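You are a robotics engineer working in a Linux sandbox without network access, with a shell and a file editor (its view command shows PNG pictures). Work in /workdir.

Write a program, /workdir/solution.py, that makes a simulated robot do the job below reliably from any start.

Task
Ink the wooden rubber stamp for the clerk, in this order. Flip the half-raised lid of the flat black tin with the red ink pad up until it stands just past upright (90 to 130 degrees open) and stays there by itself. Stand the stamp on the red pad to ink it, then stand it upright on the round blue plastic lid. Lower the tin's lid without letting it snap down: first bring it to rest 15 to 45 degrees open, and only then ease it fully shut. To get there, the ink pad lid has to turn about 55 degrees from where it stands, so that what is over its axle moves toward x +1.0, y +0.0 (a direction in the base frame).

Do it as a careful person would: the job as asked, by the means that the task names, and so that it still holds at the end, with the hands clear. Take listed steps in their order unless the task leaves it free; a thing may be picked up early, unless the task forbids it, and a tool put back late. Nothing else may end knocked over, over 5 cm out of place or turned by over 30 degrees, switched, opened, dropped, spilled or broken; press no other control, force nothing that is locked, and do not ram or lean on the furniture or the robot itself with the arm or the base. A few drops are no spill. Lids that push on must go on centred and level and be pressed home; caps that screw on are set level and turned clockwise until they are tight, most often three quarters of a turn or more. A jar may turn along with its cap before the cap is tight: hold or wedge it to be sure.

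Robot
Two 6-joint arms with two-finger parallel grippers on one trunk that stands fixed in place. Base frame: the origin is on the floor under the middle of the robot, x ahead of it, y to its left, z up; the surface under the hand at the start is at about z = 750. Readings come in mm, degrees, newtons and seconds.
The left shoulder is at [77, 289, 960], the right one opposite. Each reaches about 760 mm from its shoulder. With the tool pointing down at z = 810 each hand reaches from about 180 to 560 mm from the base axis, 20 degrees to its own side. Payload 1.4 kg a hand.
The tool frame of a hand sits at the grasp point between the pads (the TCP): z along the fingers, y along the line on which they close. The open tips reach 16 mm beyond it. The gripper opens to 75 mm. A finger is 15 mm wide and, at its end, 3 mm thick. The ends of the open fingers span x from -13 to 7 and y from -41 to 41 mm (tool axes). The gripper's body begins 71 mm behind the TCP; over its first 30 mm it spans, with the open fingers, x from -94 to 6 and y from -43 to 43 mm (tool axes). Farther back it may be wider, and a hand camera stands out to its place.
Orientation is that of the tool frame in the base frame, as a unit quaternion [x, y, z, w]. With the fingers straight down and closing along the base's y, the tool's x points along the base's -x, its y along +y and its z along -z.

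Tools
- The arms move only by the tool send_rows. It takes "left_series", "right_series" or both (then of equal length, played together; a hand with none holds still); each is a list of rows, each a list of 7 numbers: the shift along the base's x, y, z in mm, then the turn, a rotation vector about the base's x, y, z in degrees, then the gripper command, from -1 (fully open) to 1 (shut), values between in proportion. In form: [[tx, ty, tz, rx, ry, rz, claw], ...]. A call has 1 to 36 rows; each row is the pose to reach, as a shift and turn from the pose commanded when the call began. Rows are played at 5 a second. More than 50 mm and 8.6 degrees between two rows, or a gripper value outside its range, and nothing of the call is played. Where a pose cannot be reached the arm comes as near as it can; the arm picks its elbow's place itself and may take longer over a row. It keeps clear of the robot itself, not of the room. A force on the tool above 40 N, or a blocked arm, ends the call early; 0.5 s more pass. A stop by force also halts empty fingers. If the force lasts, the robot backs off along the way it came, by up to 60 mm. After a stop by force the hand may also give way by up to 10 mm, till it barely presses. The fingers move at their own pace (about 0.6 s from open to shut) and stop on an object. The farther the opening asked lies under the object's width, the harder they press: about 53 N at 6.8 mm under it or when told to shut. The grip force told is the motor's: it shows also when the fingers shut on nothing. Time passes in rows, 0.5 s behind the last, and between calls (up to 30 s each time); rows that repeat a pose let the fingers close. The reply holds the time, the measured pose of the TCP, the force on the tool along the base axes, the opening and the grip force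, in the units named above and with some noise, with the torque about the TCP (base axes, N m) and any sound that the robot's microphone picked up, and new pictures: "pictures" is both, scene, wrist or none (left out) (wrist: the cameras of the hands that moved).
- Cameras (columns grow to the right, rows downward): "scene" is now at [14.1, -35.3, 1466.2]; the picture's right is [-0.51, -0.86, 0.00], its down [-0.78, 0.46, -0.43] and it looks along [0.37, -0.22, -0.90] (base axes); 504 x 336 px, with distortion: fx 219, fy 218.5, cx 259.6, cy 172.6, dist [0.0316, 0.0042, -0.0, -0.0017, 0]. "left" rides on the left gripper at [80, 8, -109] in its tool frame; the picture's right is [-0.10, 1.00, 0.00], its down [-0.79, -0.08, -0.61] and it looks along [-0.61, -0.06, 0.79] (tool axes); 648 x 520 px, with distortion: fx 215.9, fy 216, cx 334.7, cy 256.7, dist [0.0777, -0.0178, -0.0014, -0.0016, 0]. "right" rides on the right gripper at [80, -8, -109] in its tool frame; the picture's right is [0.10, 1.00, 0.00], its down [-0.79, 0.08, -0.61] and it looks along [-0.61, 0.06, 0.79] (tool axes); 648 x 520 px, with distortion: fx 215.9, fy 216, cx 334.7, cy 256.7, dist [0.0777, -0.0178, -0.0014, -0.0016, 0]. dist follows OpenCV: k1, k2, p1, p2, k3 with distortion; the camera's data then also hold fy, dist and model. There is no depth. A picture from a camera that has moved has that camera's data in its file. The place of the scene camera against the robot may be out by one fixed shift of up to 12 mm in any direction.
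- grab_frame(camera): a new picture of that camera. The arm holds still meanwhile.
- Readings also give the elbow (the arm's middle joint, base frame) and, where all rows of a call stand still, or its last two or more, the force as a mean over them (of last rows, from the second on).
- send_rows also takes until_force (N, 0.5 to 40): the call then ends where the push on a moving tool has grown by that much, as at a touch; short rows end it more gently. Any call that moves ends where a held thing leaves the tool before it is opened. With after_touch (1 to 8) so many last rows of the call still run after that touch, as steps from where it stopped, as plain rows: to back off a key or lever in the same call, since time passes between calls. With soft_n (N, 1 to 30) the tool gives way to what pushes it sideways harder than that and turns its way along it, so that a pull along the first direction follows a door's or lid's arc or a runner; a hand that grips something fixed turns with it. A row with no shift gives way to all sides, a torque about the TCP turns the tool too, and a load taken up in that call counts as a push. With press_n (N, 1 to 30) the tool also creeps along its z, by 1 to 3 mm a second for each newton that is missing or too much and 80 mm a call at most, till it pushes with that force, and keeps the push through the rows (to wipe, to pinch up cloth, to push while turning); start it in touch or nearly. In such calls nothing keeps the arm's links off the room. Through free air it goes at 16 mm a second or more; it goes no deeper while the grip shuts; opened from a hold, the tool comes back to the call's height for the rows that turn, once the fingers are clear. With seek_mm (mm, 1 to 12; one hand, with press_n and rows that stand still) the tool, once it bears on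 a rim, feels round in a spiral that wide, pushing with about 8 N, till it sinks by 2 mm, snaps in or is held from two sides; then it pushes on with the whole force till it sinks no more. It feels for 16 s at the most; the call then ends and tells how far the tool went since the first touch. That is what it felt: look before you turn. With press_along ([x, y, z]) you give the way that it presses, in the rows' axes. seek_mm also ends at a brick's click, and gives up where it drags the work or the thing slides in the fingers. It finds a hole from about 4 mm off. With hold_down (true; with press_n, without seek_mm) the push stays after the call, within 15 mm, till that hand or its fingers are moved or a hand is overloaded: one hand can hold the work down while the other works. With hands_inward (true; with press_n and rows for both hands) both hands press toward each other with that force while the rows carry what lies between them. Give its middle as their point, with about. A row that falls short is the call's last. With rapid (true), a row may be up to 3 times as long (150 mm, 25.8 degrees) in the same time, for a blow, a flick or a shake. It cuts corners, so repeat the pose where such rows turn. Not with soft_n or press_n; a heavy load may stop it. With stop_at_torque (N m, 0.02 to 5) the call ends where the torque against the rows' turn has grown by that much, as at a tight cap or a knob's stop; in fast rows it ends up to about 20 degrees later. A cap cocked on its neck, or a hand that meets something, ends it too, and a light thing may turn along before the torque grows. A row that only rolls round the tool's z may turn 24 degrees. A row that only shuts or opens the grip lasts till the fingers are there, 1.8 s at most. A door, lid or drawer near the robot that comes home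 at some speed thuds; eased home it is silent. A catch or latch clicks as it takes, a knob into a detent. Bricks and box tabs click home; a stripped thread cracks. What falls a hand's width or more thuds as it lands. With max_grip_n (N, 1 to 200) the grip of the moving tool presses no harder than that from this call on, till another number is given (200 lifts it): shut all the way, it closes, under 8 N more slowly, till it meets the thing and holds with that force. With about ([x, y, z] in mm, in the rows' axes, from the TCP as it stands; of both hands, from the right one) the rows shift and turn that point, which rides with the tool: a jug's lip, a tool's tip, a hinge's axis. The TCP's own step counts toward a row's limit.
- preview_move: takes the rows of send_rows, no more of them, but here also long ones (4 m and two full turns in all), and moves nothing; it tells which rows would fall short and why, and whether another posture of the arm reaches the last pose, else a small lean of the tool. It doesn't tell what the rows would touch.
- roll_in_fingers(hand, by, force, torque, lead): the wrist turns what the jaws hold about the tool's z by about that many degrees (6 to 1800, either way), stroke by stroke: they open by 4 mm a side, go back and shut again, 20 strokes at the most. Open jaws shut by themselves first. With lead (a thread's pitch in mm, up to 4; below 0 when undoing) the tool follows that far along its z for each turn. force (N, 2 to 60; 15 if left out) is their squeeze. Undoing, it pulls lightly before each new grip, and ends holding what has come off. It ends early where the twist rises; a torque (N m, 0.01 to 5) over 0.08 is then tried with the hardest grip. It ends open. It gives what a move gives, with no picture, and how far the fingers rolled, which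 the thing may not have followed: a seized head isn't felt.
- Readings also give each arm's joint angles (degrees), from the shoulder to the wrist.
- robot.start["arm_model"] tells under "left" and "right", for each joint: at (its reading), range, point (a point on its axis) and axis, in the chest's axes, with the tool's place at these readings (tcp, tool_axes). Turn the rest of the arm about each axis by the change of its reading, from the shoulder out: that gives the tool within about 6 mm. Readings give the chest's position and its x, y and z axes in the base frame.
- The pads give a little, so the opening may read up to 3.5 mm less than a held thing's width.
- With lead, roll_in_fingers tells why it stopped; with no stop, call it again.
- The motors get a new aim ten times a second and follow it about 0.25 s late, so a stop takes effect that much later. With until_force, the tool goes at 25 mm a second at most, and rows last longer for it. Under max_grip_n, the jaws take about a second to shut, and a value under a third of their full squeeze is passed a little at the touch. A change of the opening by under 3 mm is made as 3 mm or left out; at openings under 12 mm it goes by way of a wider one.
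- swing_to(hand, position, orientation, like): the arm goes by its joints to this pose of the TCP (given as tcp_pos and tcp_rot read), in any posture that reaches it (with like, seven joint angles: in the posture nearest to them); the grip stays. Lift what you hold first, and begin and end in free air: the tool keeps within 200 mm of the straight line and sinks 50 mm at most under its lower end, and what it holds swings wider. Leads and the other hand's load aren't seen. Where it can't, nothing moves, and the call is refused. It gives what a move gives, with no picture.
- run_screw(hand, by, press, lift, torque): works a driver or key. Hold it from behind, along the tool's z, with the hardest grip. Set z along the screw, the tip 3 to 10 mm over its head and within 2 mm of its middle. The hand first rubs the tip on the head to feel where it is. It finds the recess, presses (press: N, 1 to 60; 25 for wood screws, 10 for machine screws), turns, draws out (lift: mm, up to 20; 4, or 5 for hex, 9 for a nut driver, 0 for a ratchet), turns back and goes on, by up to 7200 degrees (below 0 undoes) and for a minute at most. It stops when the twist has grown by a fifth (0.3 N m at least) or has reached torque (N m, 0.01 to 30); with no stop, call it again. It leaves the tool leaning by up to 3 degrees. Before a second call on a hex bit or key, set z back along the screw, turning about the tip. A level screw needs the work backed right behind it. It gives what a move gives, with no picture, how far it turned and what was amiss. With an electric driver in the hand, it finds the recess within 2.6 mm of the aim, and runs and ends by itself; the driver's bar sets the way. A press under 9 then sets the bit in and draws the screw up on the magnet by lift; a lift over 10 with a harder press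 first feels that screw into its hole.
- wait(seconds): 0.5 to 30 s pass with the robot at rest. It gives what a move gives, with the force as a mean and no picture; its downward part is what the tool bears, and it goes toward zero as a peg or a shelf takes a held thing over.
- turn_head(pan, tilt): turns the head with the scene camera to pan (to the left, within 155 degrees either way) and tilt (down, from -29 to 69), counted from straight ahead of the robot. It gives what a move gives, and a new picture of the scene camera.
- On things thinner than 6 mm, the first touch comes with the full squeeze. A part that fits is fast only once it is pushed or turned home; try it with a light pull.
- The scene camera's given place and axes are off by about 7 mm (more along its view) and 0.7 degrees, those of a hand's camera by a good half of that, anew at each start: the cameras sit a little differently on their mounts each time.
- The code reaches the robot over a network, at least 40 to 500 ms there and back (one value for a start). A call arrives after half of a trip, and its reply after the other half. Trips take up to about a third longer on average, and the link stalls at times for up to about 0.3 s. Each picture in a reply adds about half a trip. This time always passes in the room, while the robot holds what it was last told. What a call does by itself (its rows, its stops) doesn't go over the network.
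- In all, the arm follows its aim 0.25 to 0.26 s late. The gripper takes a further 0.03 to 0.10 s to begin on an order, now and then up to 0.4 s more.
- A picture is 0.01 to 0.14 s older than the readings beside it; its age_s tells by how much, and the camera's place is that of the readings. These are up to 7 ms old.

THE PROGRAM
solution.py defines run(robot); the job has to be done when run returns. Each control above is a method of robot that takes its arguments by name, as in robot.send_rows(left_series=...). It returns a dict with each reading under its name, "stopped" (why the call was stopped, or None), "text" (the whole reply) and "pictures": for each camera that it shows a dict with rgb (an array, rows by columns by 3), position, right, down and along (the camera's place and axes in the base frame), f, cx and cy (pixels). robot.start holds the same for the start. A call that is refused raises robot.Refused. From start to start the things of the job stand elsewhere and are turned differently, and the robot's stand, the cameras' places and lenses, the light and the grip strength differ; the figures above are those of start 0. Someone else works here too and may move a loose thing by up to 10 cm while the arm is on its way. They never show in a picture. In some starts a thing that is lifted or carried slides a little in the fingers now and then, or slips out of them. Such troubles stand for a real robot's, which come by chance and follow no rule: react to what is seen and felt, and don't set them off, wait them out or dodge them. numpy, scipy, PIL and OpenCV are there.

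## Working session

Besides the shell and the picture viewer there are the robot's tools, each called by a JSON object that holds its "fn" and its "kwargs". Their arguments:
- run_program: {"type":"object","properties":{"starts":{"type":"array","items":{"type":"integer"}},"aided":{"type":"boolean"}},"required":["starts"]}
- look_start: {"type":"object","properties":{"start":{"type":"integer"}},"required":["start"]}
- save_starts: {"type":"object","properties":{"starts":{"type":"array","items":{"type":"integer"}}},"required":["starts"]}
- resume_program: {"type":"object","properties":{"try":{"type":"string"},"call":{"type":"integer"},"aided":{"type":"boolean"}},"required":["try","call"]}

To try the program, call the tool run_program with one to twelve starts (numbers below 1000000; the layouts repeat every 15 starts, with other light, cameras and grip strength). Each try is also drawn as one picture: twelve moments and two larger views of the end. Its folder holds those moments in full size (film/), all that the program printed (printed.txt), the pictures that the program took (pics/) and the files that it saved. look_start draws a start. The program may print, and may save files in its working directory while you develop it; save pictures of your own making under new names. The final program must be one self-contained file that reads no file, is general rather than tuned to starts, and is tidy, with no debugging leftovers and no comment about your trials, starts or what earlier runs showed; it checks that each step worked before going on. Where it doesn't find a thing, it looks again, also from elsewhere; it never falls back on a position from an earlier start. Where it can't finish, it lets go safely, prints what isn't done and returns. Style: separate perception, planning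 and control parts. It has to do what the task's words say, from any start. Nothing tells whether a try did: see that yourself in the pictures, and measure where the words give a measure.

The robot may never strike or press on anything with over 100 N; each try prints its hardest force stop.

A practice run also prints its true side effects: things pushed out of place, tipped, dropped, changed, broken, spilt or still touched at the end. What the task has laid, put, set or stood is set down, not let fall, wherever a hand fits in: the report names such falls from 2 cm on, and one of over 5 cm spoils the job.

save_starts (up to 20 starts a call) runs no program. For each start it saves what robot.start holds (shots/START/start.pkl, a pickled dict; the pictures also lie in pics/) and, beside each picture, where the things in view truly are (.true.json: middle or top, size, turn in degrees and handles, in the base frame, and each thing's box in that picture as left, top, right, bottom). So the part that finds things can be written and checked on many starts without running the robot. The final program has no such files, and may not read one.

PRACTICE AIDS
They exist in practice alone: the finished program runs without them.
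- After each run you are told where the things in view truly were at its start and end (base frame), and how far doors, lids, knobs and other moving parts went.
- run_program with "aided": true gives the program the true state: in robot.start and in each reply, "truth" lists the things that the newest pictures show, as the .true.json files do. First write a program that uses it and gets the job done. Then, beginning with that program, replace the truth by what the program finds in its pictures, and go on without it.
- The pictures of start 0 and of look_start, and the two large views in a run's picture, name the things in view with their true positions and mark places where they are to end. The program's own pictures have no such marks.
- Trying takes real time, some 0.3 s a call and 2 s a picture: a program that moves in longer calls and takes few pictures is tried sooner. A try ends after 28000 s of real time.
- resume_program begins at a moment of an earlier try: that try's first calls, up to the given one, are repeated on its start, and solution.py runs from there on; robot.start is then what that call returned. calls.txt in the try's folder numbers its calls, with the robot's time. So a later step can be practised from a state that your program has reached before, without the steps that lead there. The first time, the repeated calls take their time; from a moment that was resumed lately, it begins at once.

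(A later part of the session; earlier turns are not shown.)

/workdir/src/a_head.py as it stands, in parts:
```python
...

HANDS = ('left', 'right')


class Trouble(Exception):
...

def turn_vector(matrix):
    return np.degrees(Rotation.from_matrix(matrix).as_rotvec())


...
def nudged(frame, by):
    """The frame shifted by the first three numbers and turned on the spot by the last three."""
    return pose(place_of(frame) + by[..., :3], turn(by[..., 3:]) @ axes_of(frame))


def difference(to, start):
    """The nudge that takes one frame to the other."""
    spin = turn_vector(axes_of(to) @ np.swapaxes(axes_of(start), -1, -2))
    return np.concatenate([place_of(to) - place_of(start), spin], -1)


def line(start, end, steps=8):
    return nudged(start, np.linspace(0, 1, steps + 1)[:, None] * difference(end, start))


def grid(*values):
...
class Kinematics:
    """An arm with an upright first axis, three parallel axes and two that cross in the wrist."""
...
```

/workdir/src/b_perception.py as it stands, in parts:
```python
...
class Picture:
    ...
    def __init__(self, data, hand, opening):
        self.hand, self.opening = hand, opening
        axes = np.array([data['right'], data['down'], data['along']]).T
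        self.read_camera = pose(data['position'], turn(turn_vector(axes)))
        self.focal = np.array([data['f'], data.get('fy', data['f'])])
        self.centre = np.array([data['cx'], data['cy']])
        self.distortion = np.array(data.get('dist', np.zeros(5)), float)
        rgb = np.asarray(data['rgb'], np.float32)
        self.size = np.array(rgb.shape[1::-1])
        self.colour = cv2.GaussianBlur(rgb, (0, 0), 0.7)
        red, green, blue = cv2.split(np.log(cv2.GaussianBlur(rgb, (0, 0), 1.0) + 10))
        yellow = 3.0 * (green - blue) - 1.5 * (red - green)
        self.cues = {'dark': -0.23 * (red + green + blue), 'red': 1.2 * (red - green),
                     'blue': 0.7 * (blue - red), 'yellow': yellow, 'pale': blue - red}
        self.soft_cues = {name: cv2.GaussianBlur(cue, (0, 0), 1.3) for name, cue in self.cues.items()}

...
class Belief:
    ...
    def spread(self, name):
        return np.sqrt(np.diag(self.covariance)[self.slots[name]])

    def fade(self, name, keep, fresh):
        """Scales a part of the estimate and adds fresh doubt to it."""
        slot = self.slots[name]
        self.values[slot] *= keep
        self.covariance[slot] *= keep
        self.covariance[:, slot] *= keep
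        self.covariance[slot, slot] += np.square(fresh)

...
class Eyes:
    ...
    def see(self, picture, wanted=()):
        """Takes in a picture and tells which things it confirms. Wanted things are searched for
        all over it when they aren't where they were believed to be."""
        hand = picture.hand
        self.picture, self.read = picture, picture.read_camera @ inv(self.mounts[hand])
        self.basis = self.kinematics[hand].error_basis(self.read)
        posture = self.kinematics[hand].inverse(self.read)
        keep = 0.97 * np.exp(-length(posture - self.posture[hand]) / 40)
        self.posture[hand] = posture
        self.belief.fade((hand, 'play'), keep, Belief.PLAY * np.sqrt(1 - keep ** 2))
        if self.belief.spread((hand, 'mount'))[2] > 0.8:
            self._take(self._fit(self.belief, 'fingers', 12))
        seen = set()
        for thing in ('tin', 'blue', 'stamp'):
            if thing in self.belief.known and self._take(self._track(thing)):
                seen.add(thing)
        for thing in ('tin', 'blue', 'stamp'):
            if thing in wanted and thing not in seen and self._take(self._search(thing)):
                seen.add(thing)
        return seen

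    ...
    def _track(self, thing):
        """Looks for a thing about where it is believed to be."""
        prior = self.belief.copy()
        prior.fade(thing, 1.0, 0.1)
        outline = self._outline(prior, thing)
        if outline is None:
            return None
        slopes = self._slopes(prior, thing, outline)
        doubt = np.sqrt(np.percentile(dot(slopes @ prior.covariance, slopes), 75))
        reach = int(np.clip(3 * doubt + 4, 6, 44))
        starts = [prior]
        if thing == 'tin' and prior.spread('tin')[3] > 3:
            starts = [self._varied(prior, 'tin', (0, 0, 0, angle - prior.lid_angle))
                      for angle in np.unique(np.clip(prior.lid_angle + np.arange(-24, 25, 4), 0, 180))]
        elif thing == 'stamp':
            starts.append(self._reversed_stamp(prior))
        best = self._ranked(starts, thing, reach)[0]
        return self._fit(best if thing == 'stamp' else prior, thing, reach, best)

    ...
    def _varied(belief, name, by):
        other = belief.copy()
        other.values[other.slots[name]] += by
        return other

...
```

```bash
cd /workdir && cat dev/lib.py dev/t1.py dev/base0.py dev/mont.py
```

```text
import sys,pickle,time,glob,numpy as np,cv2
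np.set_printoptions(precision=1,suppress=True,linewidth=170)
for f in sorted(glob.glob('/workdir/src/*.py')): exec(compile(open(f).read(),f,'exec'))
sys.path.insert(0,'/workdir/dev')
from mont import mont
def rtool(r,h): return pose(r[h+'_tcp_pos'],Rotation.from_quat(r[h+'_tcp_rot']).as_matrix())
def truth(r): return {t['name']:t for t in r.get('truth') or []}
def overlay(eyes,rgb,z=2,things=('tin','blue','stamp')):
    im=cv2.resize((255*(rgb[:,:,::-1]/255.)**0.75).astype(np.uint8),None,fx=z,fy=z,interpolation=cv2.INTER_CUBIC)
    for th in things:
        o=eyes._outline(eyes.belief,th)
        if o is None: continue
        off,cl=eyes.picture.edges(o,np.zeros(2),3); g=cl&(np.abs(off)<1.6)
        for p,k in zip(o.pixels,g): cv2.circle(im,tuple(((p+0.5)*z*16-8).astype(int)),14,(0,255,0) if k else (0,0,255),-1,cv2.LINE_AA,4)
    return im
exec(open('/workdir/dev/lib.py').read())
for s in [int(a) for a in sys.argv[1:]]:
    L=pickle.load(open(f'runs/004_start{s}/log.pkl','rb')); st=L[0][1]; tr=truth(st)
    K={h:Kinematics(st,h) for h in HANDS}
    eyes=Eyes(st,K,{h:rtool(st,h) for h in HANDS},750)
    log=[]; f0=eyes._take
    def tk(fit):
        log.append('-' if fit is None else f'{fit.share:.2f}/{fit.count}/{fit.surprise:.0f}'); return f0(fit)
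    eyes._take=tk
    pics=[(h,st['pictures'][h],75,st) for h in ('right','left')]
    for t,r in L:
        if t=='pic': h=list(r['pictures'])[0]; pics.append((h,r['pictures'][h],last[h+'_grip_width'],last))
        elif 'left_tcp_pos' in r: last=r
    for i,(h,p,w,r) in enumerate(pics):
        t0=time.time(); log.clear(); q=K[h].inverse(rtool(r,h)); qe=np.abs(q-np.array(r[h+'_joint angles'])[[0,1,3,4,5,6]]).max()
        seen=eyes.see(Picture(p,h,w),{'tin','blue','stamp'}-eyes.belief.known); b=eyes.belief
        tin=np.array(tr['ink pad']['centre'][:2]); rel=lambda P:(put(inv(b.tin),[P])[0,:2])
        if i<4 or i%5==0 or len(seen)<2: print(i,h,f'{time.time()-t0:.1f}s qe {qe:.1f}',sorted(seen),log,'tin',b['tin']-[*tin,0,54.9],round(b.table,1),'blue',rel(place_of(b.blue))-(tr['tub lid']['centre'][:2]-tin),'stamp',rel(place_of(b.stamp))-(tr['rubber stamp']['centre'][:2]-tin),np.round(wrap(heading(axes_of(b.stamp)[:,0])-b['tin'][2]-tr['rubber stamp']['yaw']),1))
    print(b['left','arm'],b['right','arm'],b['left','mount'],b['right','mount'])
import pickle, time
import numpy as np, cv2
from scipy.spatial.transform import Rotation as Rot

def unit(v):
    v = np.asarray(v, float); return v / np.linalg.norm(v)

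def tool_axes(az, pitch, roll=0.0):
    """az: heading of the fingers, pitch: lean from straight down, roll about the tool's z"""
    down = np.diag([-1.0, 1.0, -1.0])
    return Rot.from_euler('z', az, degrees=True).as_matrix() @ Rot.from_euler('y', -pitch, degrees=True).as_matrix() @ down @ Rot.from_euler('z', roll, degrees=True).as_matrix()

class Kin:
    def __init__(self, start, hand):
        m = start['arm_model'][hand]
        self.idx = [0, 1, 3, 4, 5, 6]
        C = np.array(start['chest axes']).T; c = np.array(start['chest position'])
        self.q0 = np.array(m['at'])[self.idx]
        self.lim = np.array(m['range'])[self.idx]
        self.pt = np.array(m['point'])[self.idx] @ C.T + c
        ax = np.array(m['axis'])[self.idx] @ C.T
        self.ax = ax / np.linalg.norm(ax, axis=1)[:, None]
        self.p0 = C @ np.array(m['tcp']) + c
        self.R0 = Rot.from_matrix(C @ np.array(m['tool_axes']).T).as_matrix()
    def fk(self, q):
        R = np.eye(3); t = np.zeros(3); pts = []; axs = []
        for i in range(6):
            a = R @ self.ax[i]; p = R @ self.pt[i] + t
            pts.append(p); axs.append(a)
            Q = Rot.from_rotvec(a * np.radians(q[i] - self.q0[i])).as_matrix()
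            R = Q @ R; t = Q @ (t - p) + p
        return R @ self.p0 + t, R @ self.R0, np.array(pts), np.array(axs)
    def ik(self, p, R, q=None):
        q = np.array(self.q0 if q is None else q, float)
        for _ in range(60):
            pp, RR, pts, axs = self.fk(q)
            e = np.r_[p - pp, 200 * Rot.from_matrix(R @ RR.T).as_rotvec()]
            if np.linalg.norm(e) < 0.3: break
            J = np.vstack([np.cross(axs, pp - pts).T, 200 * axs.T])
            dq = np.degrees(np.linalg.solve(J.T @ J + 100 * np.eye(6), J.T @ e))
            dq *= min(1, 20 / np.abs(dq).max())
            q = np.clip(q + dq, self.lim[:, 0], self.lim[:, 1])
        return q, np.linalg.norm(e)

class Bot:
    def __init__(self, robot):
        self.r = robot; self.last = robot.start; self.claw = {'left': -1.0, 'right': -1.0}; self.log = []
    def pose(self, h):
        return np.array(self.last[h + '_tcp_pos']), Rot.from_quat(self.last[h + '_tcp_rot']).as_matrix()
    def note(self, rep, tag):
        self.last = {**self.last, **{k: v for k, v in rep.items() if v is not None}}
        self.log.append((tag, rep)); return rep
    def rows(self, h, rows, tag='', **kw):
        kw.setdefault('pictures', 'none')
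        rep = self.r.send_rows(**{h + '_series': [list(map(float, r)) for r in rows]}, **kw)
        return self.note(rep, tag)
    def move(self, h, p, R=None, step=30, turn=6, claw=None, hold=1, tag='', **kw):
        p0, R0 = self.pose(h)
        if claw is not None: self.claw[h] = claw
        d = np.asarray(p, float) - p0
        w = np.zeros(3) if R is None else np.degrees(Rot.from_matrix(R @ R0.T).as_rotvec())
        n = int(min(36 - hold, max(1, np.ceil(np.linalg.norm(d) / step), np.ceil(np.linalg.norm(w) / turn))))
        rows = [np.r_[d * k / n, w * k / n, self.claw[h]] for k in range(1, n + 1)]
        rep = self.rows(h, rows + [rows[-1]] * hold, tag, **kw)
        p1, R1 = self.pose(h)
        print(tag, 'err', np.round(p1 - p, 1), np.round(np.degrees(Rot.from_matrix(R1 @ (R if R is not None else R0).T).as_rotvec()), 1), 'F', rep[h + '_ft_force'], 'q', rep[h + '_joint angles'], rep['stopped'])
        return rep
    def grab(self, cam, tag=''):
        return self.note(self.r.grab_frame(camera=cam), tag)
    def save(self):
        pickle.dump([('start', self.r.start)] + self.log, open('log.pkl', 'wb'))
def things(rep):
    t = rep.get('truth') or []
    if isinstance(t, dict): t = t['things']
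    return {x['name']: x for x in t}
import sys,cv2,numpy as np
def mont(ims,cols,out):
    h=max(i.shape[0] for i in ims); w=max(i.shape[1] for i in ims)
    rows=(len(ims)+cols-1)//cols
    M=np.zeros((rows*h,cols*w,3),np.uint8)
    for k,i in enumerate(ims): M[k//cols*h:k//cols*h+i.shape[0],k%cols*w:k%cols*w+i.shape[1]]=i
    cv2.imwrite(out,M)
if __name__=='__main__':
    mont([cv2.imread(f) for f in sys.argv[3:]],int(sys.argv[2]),sys.argv[1])
```

View /workdir/start0/pics/000_scene.png

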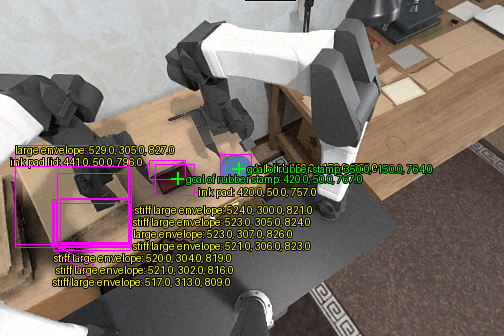

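```bash
cd /workdir && cat dev/e2.py dev/e3.py dev/t2.py; ls runs/004_start5 runs/003_start0; cat shots/5/pics/*left*.true.json | head -c 2500
```

```text
def run(robot):
    b = Bot(robot)
    T = things(robot.start)
    piv = np.array(T['ink pad lid']['pivot']); h = 'left'
    def rep(r):
        t = things(r)
        print('   lid', t.get('ink pad lid', {}).get('now'), t.get('ink pad', {}).get('centre'), t.get('ink pad', {}).get('yaw'), [l for l in r['text'].split('\n') if 'ound' in l])
    def lp(a, r, n=0):
        a = np.radians(a); return piv + r * np.array([-np.cos(a), 0, np.sin(a)]) + n * np.array([np.sin(a), 0, np.cos(a)])
    b.move('right', [280, -330, 1000], tag='away')
    R = tool_axes(-15, 45); c = R @ [-13, 0, 0]
    b.move(h, lp(55, 73) - c + [-40, 0, 50], R, claw=1, tag='pre')
    rep(b.move(h, lp(55, 73) - c + [-25, 0, 0], R, tag='pre2', pictures='wrist'))
    for a in [55, 65, 75, 85, 95, 105]:
        rep(b.move(h, lp(a, 73) - c, R, step=4, tag=f'open{a}', pictures='wrist'))
    rep(b.move(h, lp(105, 73) - c + [-30, 0, 10], R, step=8, tag='back', pictures='wrist'))
    R = tool_axes(-15, 15); c = R @ [7, 0, 8]
    b.move(h, lp(105, 73) - c + [-20, 0, 60], R, tag='up')
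    b.move(h, lp(105, 73) - c + [35, 0, 40], R, tag='over')
    rep(b.move(h, lp(125, 62, 8) - c, R, step=8, tag='behind', pictures='wrist'))
    for a in [105, 90, 75, 60, 45, 30, 20, 10, 0]:
        if a < 70: c = R @ [0, 0, 16]
        rep(b.move(h, lp(a, 60, 8) - c, R, step=4, tag=f'close{a}', pictures='wrist'))
        if a in (45, 30, 20, 10):
            robot.wait(seconds=3); rep(b.grab('left'))
    rep(b.move(h, lp(0, 60, 60) - c, R, step=10, tag='end', pictures='both'))
    b.save()
def run(robot):
    import io, contextlib
    with contextlib.redirect_stdout(io.StringIO()):
        go(robot)
def go(robot):
    b = Bot(robot)
    T = things(robot.start)
    tin = np.array(T['ink pad']['centre']); st = np.array(T['rubber stamp']['centre'])
    rng = np.random.default_rng(int(st[0]))
    park = {'left': [250, 340, 1000], 'right': [250, -340, 1000]}
    for h in park: b.move(h, park[h], tool_axes(0, 0), tag='park')
    b.note(robot.turn_head(pan=0, tilt=60), 'head')
    for h in ['right', 'left']:
        k = Kin(robot.start, h); n = 0
        while n < 12:
            tgt = st if (n >= 8 and h == 'right') else tin
            az0 = np.degrees(np.arctan2(tgt[1] - k.pt[0][1], tgt[0] - k.pt[0][0]))
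            az = az0 + rng.uniform(-45, 45); pitch = rng.uniform(-5, 50)
            R = tool_axes(az, pitch)
            d = np.array([np.cos(np.radians(az)), np.sin(np.radians(az)), 0])
            p = tgt + d * rng.uniform(-130, 0) + np.r_[rng.uniform(-30, 30, 2), 0]; p[2] = rng.uniform(880, 950)
            q, e = k.ik(p, R)
            if e > 1 or q[2] < 25 or (np.minimum(q - k.lim[:, 0], k.lim[:, 1] - q) < 4).any(): continue
            b.move(h, p, R, tag='mv', claw=[-1, -1, -1, 0, -1, 1][n % 6], hold=3)
            b.grab(h, 'pic'); n += 1
            if n % 4 == 0:
                b.move(h, p + [6, 5, 8], R, tag='mv'); b.grab(h, 'pic')
        b.move(h, b.pose(h)[0] + [-30, 0, 50], tag='up', claw=-1)
        b.move(h, park[h], tool_axes(0, 0), tag='park')
    b.save()
exec(open('/workdir/dev/lib.py').read())
st=pickle.load(open(f'shots/5/start.pkl','rb'))
K={h:Kinematics(st,h) for h in HANDS}
eyes=Eyes(st,K,{h:rtool(st,h) for h in HANDS},750); ims=[]
for h in ('right','left'):
    eyes.see(Picture(st['pictures'][h],h,75),{'tin','blue','stamp'}-eyes.belief.known)
    ims.append(overlay(eyes,st['pictures'][h]['rgb'],4,('tin','blue','stamp','fingers'))[750:1350,800:1800])
mont(ims,2,'view/m.png')
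runs/003_start0:
calls.txt
film
film.png
log.pkl
pics
printed.txt
solution.py

runs/004_start5:
calls.txt
film
film.png
log.pkl
pics
printed.txt
solution.py
{"time_s": 0.0, "things": [{"name": "ink pad lid", "centre": [541.0, 150.0, 796.0], "handles": [[519.0, 150.0, 825.0]], "moves": "turns", "axis": [0.0, 1.0, 0.0], "pivot": [557.0, 150.0, 762.0], "now": 54.9, "shut_open": [0.0, 180.0], "box": [281, 280, 331, 293]}, {"name": "rubber stamp", "centre": [611.0, 83.0, 789.0], "size": [64.0, 30.0, 78.0], "yaw": 110.0, "tilt": 0, "foot_top_z": [750.0, 828.0], "box": [281, 292, 293, 304]}, {"name": "ink pad", "centre": [520.0, 150.0, 757.0], "size": [110.0, 72.0, 14.0], "yaw": -90.0, "tilt": 0, "foot_top_z": [750.0, 764.0], "box": [281, 250, 331, 280]}, {"name": "tub lid", "centre": [450.0, -50.0, 755.0], "size": [113.0, 112.0, 11.0], "yaw": -90.0, "tilt": 0, "foot_top_z": [750.0, 761.0], "box": [149, 203, 223, 260]}, {"name": "stiff large envelope", "centre": [622.0, 400.0, 820.0], "size": [209.0, 306.0, 1.0], "yaw": -82.0, "tilt": 0, "foot_top_z": [819.0, 821.0]}, {"name": "stiff large envelope", "centre": [624.0, 400.0, 821.0], "size": [209.0, 306.0, 1.0], "yaw": -82.0, "tilt": 0, "foot_top_z": [821.0, 822.0], "box": [370, 265, 515, 331]}, {"name": "stiff large envelope", "centre": [620.0, 404.0, 819.0], "size": [209.0, 306.0, 1.0], "yaw": -82.0, "tilt": 0, "foot_top_z": [818.0, 820.0], "box": [372, 262, 516, 276]}, {"name": "stiff large envelope", "centre": [621.0, 406.0, 823.0], "size": [209.0, 306.0, 1.0], "yaw": -82.0, "tilt": 0, "foot_top_z": [822.0, 824.0], "box": [373, 263, 518, 278]}, {"name": "stiff large envelope", "centre": [623.0, 405.0, 824.0], "size": [209.0, 306.0, 1.0], "yaw": -82.0, "tilt": 0, "foot_top_z": [823.0, 825.0], "box": [373, 265, 513, 279]}, {"name":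 "large envelope", "centre": [623.0, 407.0, 826.0], "corners": [[791.0, 329.0, 826.0], [756.0, 535.0, 826.0], [455.0, 484.0, 826.0], [489.0, 278.0, 826.0]], "top_z": 827.0, "own_corners": [[455.0, 484.0, 826.0], [489.0, 278.0, 826.0], [791.0, 329.0, 826.0], [756.0, 535.0, 826.0]], "lies_open": 1.0, "box": [372, 265, 519, 322]}, {"name": "stiff large envelope", "centre": [621.0, 402.0, 817.0], "size": [209.0, 306.0, 1.0], "yaw": -82.0, "tilt": 0, "foot_top_z": [816.0, 818.0], "box": [371, 272, 391, 275]}, {"name": "stiff large envelope", "centre": [621.0, 402.0, 816.0], "size": [209.0, 306.0, 1.0], "yaw": -82.0, "tilt": 0, "foot_top_z": [815.0, 817.0], "box": [371, 261, 512, 274]}, {"name": "stiff large envelope", "centre": [621.0, 406.0, 815.0], "size": [209.0, 306.0, 1.0], "yaw": -82.0, "tilt": 0, "foot_top_z": [814.0, 816.0], "box": [373
```

```bash
cd /workdir && ls runs/003_start0/pics | head -50; python dev/mont.py view/m.png 3 $(ls runs/003_start0/pics/*left.png | sed -n '2p;5p;9p;11p;15p;25p')
```

```text
000_left.json
000_left.png
000_right.json
000_right.png
000_scene.json
000_scene.png
003_left.json
003_left.png
005_left.json
005_left.png
006_left.json
006_left.png
007_left.json
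007_left.png
009_left.json
009_left.png
010_left.json
010_left.png
011_left.json
011_left.png
012_left.json
012_left.png
016_left.json
016_left.png
018_left.json
018_left.png
019_left.json
019_left.png
020_left.json
020_left.png
022_left.json
022_left.png
023_left.json
023_left.png
026_left.json
026_left.png
027_left.json
027_left.png
030_left.json
030_left.png
031_left.json
031_left.png
034_left.json
034_left.png
035_left.json
035_left.png
038_left.json
038_left.png
039_left.json
039_left.png
```

View /workdir/view/m.png

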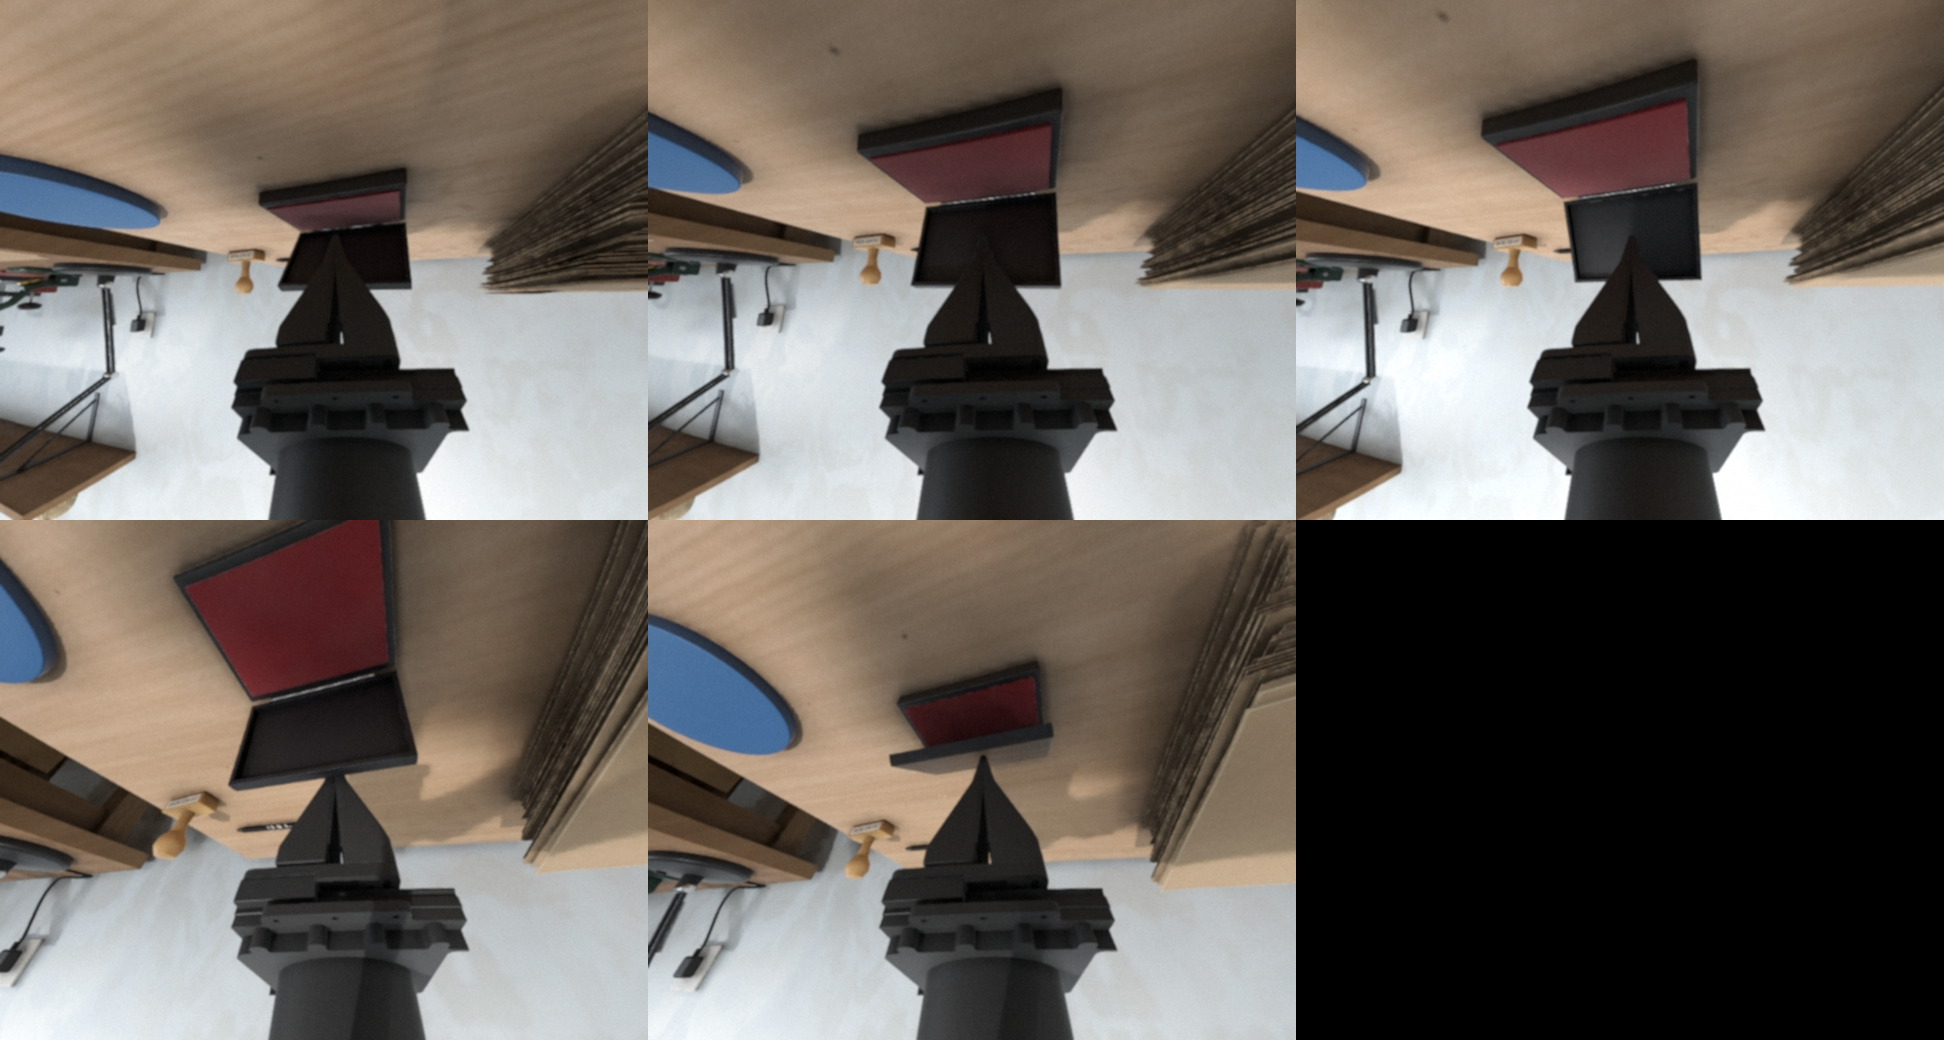

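```bash
cd /workdir && python - <<'EOF'
import re
p='src/a_head.py'; s=open(p).read()
s=s.replace('''def turn_vector(matrix):
    return np.degrees(Rotation.from_matrix(matrix).as_rotvec())
''','''def turn_vector(matrix):
    return np.degrees(Rotation.from_matrix(matrix.reshape(-1, 3, 3)).as_rotvec()).reshape(matrix.shape[:-1])
''')
s=s.replace('''def line(start, end, steps=8):
    return nudged(start, np.linspace(0, 1, steps + 1)[:, None] * difference(end, start))
''','''def line(start, end, steps=8):
    shares = np.linspace(0, 1, steps + 1)[:, None]
    return nudged(start[..., None, :, :], shares * difference(end, start)[..., None, :])
''')
s=s.replace('''def difference(to, start):
    """The nudge that takes one frame to the other."""
''','''def difference(to, start):
    """The nudge that takes one frame to the other."""
    to, start = np.broadcast_arrays(to, start)
''')
s=s.replace("HANDS = ('left', 'right')\n","HANDS = ('left', 'right')\nTHINGS = ('tin', 'blue', 'stamp')\n")
open(p,'w').write(s)

p='src/b_perception.py'; s=open(p).read()
s=s.replace("self.cues = {'dark': -0.23 * (red + green + blue), 'red'","self.cues = {'dark': 0.7 * (blue - red) - 0.15 * (red + green + blue), 'red'")
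s=s.replace("for thing in ('tin', 'blue', 'stamp'):","for thing in THINGS:")
s=s.replace('''        prior.fade(thing, 1.0, 0.1)
''','''        # The lid's glossy rim can mislead a single view, so each picture judges its angle anew.
        prior.fade(thing, 1.0, (0.1, 0.1, 0.1, 4.0) if thing == 'tin' else 0.1)
''')
s=s.replace('''        if thing == 'tin' and prior.spread('tin')[3] > 3:
            starts = [self._varied(prior, 'tin', (0, 0, 0, angle - prior.lid_angle))
                      for angle in np.unique(np.clip(prior.lid_angle + np.arange(-24, 25, 4), 0, 180))]
''','''        if thing == 'tin':
            angles = prior.lid_angle + np.linspace(-2.5, 2.5, 11) * prior.spread('tin')[3]
            starts = [self._varied(prior, 'tin', (0, 0, 0, angle - prior.lid_angle))
                      for angle in np.unique(np.clip(angles, 0, 180))]
''')
open(p,'w').write(s)
EOF
python dev/t1.py 5 0 6 | cut -c1-230; python - <<'EOF'
exec(open('/workdir/dev/lib.py').read())
st=pickle.load(open('shots/5/start.pkl','rb'))
for h in HANDS:
    K=Kinematics(st,h); print(K.limits.T,K.home,K.points)
L=pickle.load(open('runs/003_start0/log.pkl','rb'))
print(L[5][1]['text']); print(L[5][1].keys())
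EOF
head -c 1200 runs/003_start0/calls.txt
```

```text
0 right 0.6s qe 0.1 ['blue'] ['0.85/160/1', '-', '0.97/65/2', '-'] tin [-520.  -150.     0.   -54.9] 750.4 blue [512.6 160.9] stamp [-91.  67.] -110.0
1 left 0.6s qe 0.0 ['blue', 'tin'] ['0.96/158/4', '0.99/79/3', '1.00/100/0', '-'] tin [ 0.8 -3.  -2.5 -6.3] 747.2 blue [-1.3 -1.2] stamp [-605.1 -102.2] -107.5
2 right 0.4s qe 0.1 ['stamp', 'tin'] ['0.98/207/6', '-', '0.78/108/1'] tin [ 0.8 -0.1 -2.1  0.4] 746.6 blue [-1.3 -2.3] stamp [2.3 1.1] -0.8
3 right 0.2s qe 0.2 ['blue', 'stamp', 'tin'] ['0.95/221/0', '1.00/59/3', '0.80/91/1'] tin [-0.2 -0.2 -1.9 -0.1] 748.4 blue [-0.1  0.1] stamp [2.4 1. ] -0.6
5 right 0.2s qe 0.1 ['stamp', 'tin'] ['0.86/251/7', '-', '0.87/142/3'] tin [ 0.4 -0.5 -2.1  0.5] 748.6 blue [-0.  -0.3] stamp [2.  0.9] -0.9
6 right 0.2s qe 0.2 ['stamp'] ['0.87/249/35', '-', '0.83/141/25'] tin [ 0.5 -0.8 -2.2  0.5] 748.0 blue [-0.1 -0.3] stamp [2.2 1. ] -0.9
10 right 0.2s qe 0.1 ['blue', 'stamp', 'tin'] ['0.99/352/2', '1.00/33/1', '0.80/75/1'] tin [ 1.1 -0.4 -2.1  0.1] 748.2 blue [-0.6 -0.3] stamp [1.6 0.1] -1.2
15 right 0.1s qe 0.1 ['stamp', 'tin'] ['0.91/274/3', '-', '0.82/113/0'] tin [ 1.6 -0.7 -2.4  0.3] 748.3 blue [-0.  -0.5] stamp [1.6 0.6] -0.9
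20 left 0.2s qe 0.1 ['blue', 'stamp', 'tin'] ['0.85/259/1', '0.92/79/1', '0.96/70/1'] tin [ 0.2 -0.1 -1.9 -0.1] 748.8 blue [-0.1 -0.2] stamp [1.2 0.2] -0.8
25 left 0.2s qe 0.1 ['blue', 'stamp', 'tin'] ['0.99/203/0', '0.93/105/0', '0.80/64/0'] tin [-0.1  0.4 -1.7  0.2] 748.7 blue [-0.5 -0.3] stamp [ 0.8 -0.4] -0.8
30 left 0.2s qe 0.1 ['blue', 'stamp', 'tin'] ['0.98/328/4', '0.93/85/0', '0.90/81/1'] tin [-0.2  0.7 -1.6  0.8] 748.9 blue [-0.2 -0.2] stamp [ 0.8 -0.2] -0.6
[ 0.7 -0.1  0.8 -0.  -2.5  3.9  0.5  5.4  0.3  0.3 -0.4 -0.1] [-0.9  2.6 -1.4  4.2  2.2 -1.3 -0.5 -5.1  0.1 -0.5 -0.6 -0.1] [ 1.8  1.4 -3.9 -0.3  0.2  0.4] [ 0.6 -0.8  3.5  0.1  0.5  0. ]
0 right 0.8s qe 0.1 ['blue', 'tin'] ['0.92/149/2', '0.96/158/0', '1.00/90/0', '-'] tin [-8.6  4.7  3.2 -0.6] 749.2 blue [-0.8  1.3] stamp [-567.8  186.1] 79.8
1 left 0.5s qe 0.1 ['blue', 'stamp', 'tin'] ['0.99/171/1', '0.99/152/5', '0.96/98/1', '0.94/50/0'] tin [ 0.2 -3.8 -0.1 -0.2] 749.7 blue [-0.5  0.5] stamp [ 0.5 -2.3] -1.1
2 right 0.2s qe 0.1 ['stamp', 'tin'] ['0.97/199/5', '-', '0.94/148/1'] tin [-0.3 -3.7 -0.9  0. ] 749.1 blue [ 0.3 -0.3] stamp [ 0.9 -0.8] -0.6
3 right 0.1s qe 0.2 ['tin'] ['0.89/190/1', '-', '-'] tin [ 0.1 -3.5 -0.9  0.2] 749.0 blue [ 0.5 -0.5] stamp [ 1.2 -0.7] -0.5
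4 right 0.1s qe 0.2 ['tin'] ['0.78/197/3', '-', '-'] tin [ 0.  -3.1 -1.   0. ] 749.3 blue [ 0.8 -0.6] stamp [ 1.4 -0.2] -0.4
5 right 0.2s qe 0.1 ['blue', 'stamp', 'tin'] ['1.00/211/1', '0.97/167/1', '0.94/66/0'] tin [ 0.1 -2.8 -0.8 -0.2] 749.1 blue [-0.  -0.3] stamp [ 0.8 -0.3] -0.5
10 right 0.1s qe 0.2 ['tin'] ['0.84/171/1', '-', '-'] tin [ 0.  -2.  -0.5  0.3] 748.9 blue [-0.2 -0.2] stamp [ 0.5 -0.3] -0.3
11 right 0.1s qe 0.2 ['tin'] ['0.80/161/12', '-', '-'] tin [ 0.  -1.9 -0.5 -0.4] 748.9 blue [-0.2 -0.2] stamp [ 0.5 -0.4] -0.3
13 right 0.1s qe 0.1 ['stamp'] ['-', '-', '0.98/98/1'] tin [ 0.1 -2.1 -0.5 -0.4] 749.1 blue [-0.1 -0.3] stamp [ 0.7 -0.5] 179.9
15 right 0.2s qe 0.1 ['blue', 'stamp', 'tin'] ['0.84/251/0', '1.00/78/0', '0.89/67/0'] tin [-0.  -2.1 -0.5  0.2] 749.1 blue [ 0.3 -0. ] stamp [ 0.8 -0.1] -0.1
20 left 0.2s qe 0.1 ['blue', 'stamp', 'tin'] ['1.00/225/2', '0.95/148/1', '0.94/64/0'] tin [-0.3 -1.3 -0.1 -0.3] 749.4 blue [-0.  -0.3] stamp [ 0.4 -0.5] -0.2
25 left 0.1s qe 0.1 ['blue', 'tin'] ['0.99/197/1', '0.98/112/1', '-'] tin [ 0.1 -1.1 -0.1 -0.3] 749.3 blue [-0.6 -0.3] stamp [-0.1 -1. ] -0.4
30 left 0.2s qe 0.1 ['blue', 'stamp', 'tin'] ['0.88/341/1', '0.94/78/0', '0.84/49/0'] tin [ 0.  -0.9 -0.  -0.1] 749.4 blue [-0.7 -0.6] stamp [-0.4 -1.4] -0.5
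[-0.6 -0.8  2.3  0.4 -2.3  4.6  1.1  4.6  0.  -0.2  0.2  0.1] [-0.5  1.5  0.   1.6 -1.9  2.5 -1.1 -4.3  0.2 -0.4 -0.9 -0. ] [-0.2 -3.1 -2.6 -0.2 -0.1 -0.2] [-1.8 -1.2 -7.6 -0.  -0.  -0.1]
0 right 0.7s qe 0.1 ['blue', 'tin'] ['0.80/145/3', '0.97/134/1', '1.00/89/0', '-'] tin [-2.1 10.   1.3 -0.5] 751.0 blue [-0.4  0.4] stamp [-586.3   44. ] 136.7
1 left 0.5s qe 0.1 ['blue', 'tin'] ['0.94/147/3', '0.99/135/1', '1.00/82/1', '-'] tin [-2.   4.   1.5 -0.3] 751.1 blue [-0.2  0.6] stamp [-586.5   51. ] 136.5
2 right 0.3s qe 0.1 ['blue', 'stamp', 'tin'] ['0.99/182/8', '0.98/137/3', '1.00/54/1'] tin [-3.8  5.1  1.1 -0.1] 749.5 blue [-0.3  0.1] stamp [-0.4 -0.1] -1.1
3 right 0.2s qe 0.1 ['blue', 'stamp', 'tin'] ['0.96/177/1', '1.00/117/0', '0.94/102/0'] tin [-3.1  4.3  0.9  0.3] 749.6 blue [-0.5  0.1] stamp [-0.2 -0.1] -0.7
5 right 0.2s qe 0.1 ['blue', 'stamp', 'tin'] ['0.84/154/3', '1.00/42/2', '0.87/136/1'] tin [-3.   4.9  0.9  0.2] 749.2 blue [-0.5  0. ] stamp [ 0.1 -0.2] -0.3
10 right 0.2s qe 0.1 ['stamp', 'tin'] ['0.81/286/0', '-', '0.95/160/0'] tin [-2.7  5.7  1.1  0.3] 749.5 blue [-0.3 -0.2] stamp [ 0.7 -0.2] -0.2
15 right 0.1s qe 0.1 ['stamp', 'tin'] ['0.78/160/1', '-', '0.96/107/0'] tin [-2.5  5.9  0.9 -0.2] 749.5 blue [ 0.3 -0.6] stamp [ 0.8 -0.1] -0.2
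20 left 0.2s qe 0.1 ['blue', 'stamp', 'tin'] ['0.91/200/2', '0.99/81/1', '0.91/53/0'] tin [-1.7  5.2  0.7  0.1] 749.7 blue [ 0.7 -0.7] stamp [0.9 0.1] -0.1
22 left 0.2s qe 0.1 ['tin'] ['0.82/150/1', '1.00/24/0', '0.50/13/0'] tin [-1.5  5.3  0.7  0.6] 749.6 blue [ 0.5 -0.7] stamp [ 0.8 -0. ] -0.1
25 left 0.2s qe 0.1 ['blue', 'stamp', 'tin'] ['1.00/298/2', '0.98/130/0', '0.96/72/0'] tin [-1.6  5.5  0.8  0. ] 749.5 blue [ 0.1 -0.6] stamp [ 0.6 -0.2] -0.2
30 left 0.2s qe 0.1 ['blue', 'stamp', 'tin'] ['1.00/209/0', '0.98/144/2', '0.97/67/0'] tin [-1.4  5.5  0.8  0.1] 749.5 blue [-0.2 -0.4] stamp [ 0.2 -0.4] -0.3
[-0.6  0.1  1.1  0.7  0.5 -0.8 -0.9  7.2  0.1  0.2 -0.3  0.1] [-0.1  0.3  0.4  4.  -2.7  0.5  1.1 -6.8  0.1 -0.2 -0.5 -0. ] [ 1.   2.3 -9.4 -0.  -0.1  0.2] [ 2.3 -1.9  2.5 -0.2 -0.  -0.5]
[[-148.  -88.    2.  -88.    2. -118.]
 [ 173.  118.  175.   88.  178.  118.]] [13.3  9.3 95.9 74.8 89.4 13.2] [[  60.1  300.2  919.2]
 [  79.6  295.6  960.1]
 [ 121.   285.8 1220.6]
 [ 366.3  227.7 1214.4]
 [ 404.8  218.6 1140.3]
 [ 366.2  227.4 1105.1]]
[[-148.  -88.    2.  -88.    2. -118.]
 [ 173.  118.  175.   88.  178.  118.]] [44.  16.7 82.7 80.  90.1 44. ] [[  59.9 -299.8  919.2]
 [  74.3 -285.9  960.1]
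 [ 128.8 -233.3 1213. ]
 [ 309.7  -58.7 1232.3]
 [ 338.7  -30.7 1158.8]
 [ 310.6  -58.  1123. ]]
time_s: 9.9
left_tcp_pos: [417.9, 52.5, 819.1]
left_tcp_rot: [0.121, 0.915, -0.05, 0.381]
left_ft_force: [-2.6, 1.9, 0.7]
left_moment: [-0.07, -0.07, 0.03]
left_grip_width: 0.0
left_grip_force: 36.0
left_joint angles: [39.4, 23.9, 0.0, 125.1, -11.5, 107.1, 17.7]
left_elbow: [158.0, 219.2, 1200.9]
right_tcp_pos: [280.6, -331.2, 997.3]
right_tcp_rot: [0.002, 1.0, 0.001, -0.002]
right_ft_force: [1.1, 1.1, -1.1]
right_moment: [-0.05, -0.07, -0.04]
right_grip_width: 75.0
right_grip_force: 0.0
right_joint angles: [-6.8, -1.0, 0.0, 101.7, 79.5, 90.0, -6.6]
right_elbow: [75.0, -301.8, 1224.0]
left joints allow a turn about the tool's z of: [140.0, -100.0]
chest position: [0.0, 0.0, 959.7]
chest axes: [[1.0, 0.0, 0.0], [0.0, 1.0, 0.0], [0.0, 0.0, 1.0]]
head pan, tilt: [-30.4, 64.7]
dict_keys(['stopped', 'text', 'time_s', 'left_tcp_pos', 'left_tcp_rot', 'left_ft_force', 'left_moment', 'left_grip_width', 'left_grip_force', 'left_joint angles', 'left_elbow', 'right_tcp_pos', 'right_tcp_rot', 'right_ft_force', 'right_moment', 'right_grip_width', 'right_grip_force', 'right_joint angles', 'right_elbow', "left joints allow a turn about the tool's z of", 'chest position', 'chest axes', 'head pan, tilt', 'truth', 'pictures'])
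1 2.2 s send_rows
2 4.6 s send_rows
3 5.8 s send_rows
4 8.0 s send_rows
5 9.9 s send_rows
6 11.5 s send_rows
7 13.1 s send_rows
8 14.8 s send_rows
9 16.4 s send_rows
10 18.1 s send_rows
11 19.9 s send_rows
12 21.3 s send_rows
13 23.7 s send_rows
14 25.9 s send_rows
15 27.8 s send_rows
16 29.4 s send_rows
17 31.7 s send_rows
18 33.3 s send_rows
19 37.0 s wait
20 37.0 s grab_frame
21 38.7 s send_rows
22 42.3 s wait
23 42.4 s grab_frame
24 43.8 s send_rows
25 47.5 s wait
26 47.5 s grab_frame
27 49.0 s send_rows
28 52.6 s wait
29 52.7 s grab_frame
30 54.3 s send_rows
31 56.2 s send_rows
```

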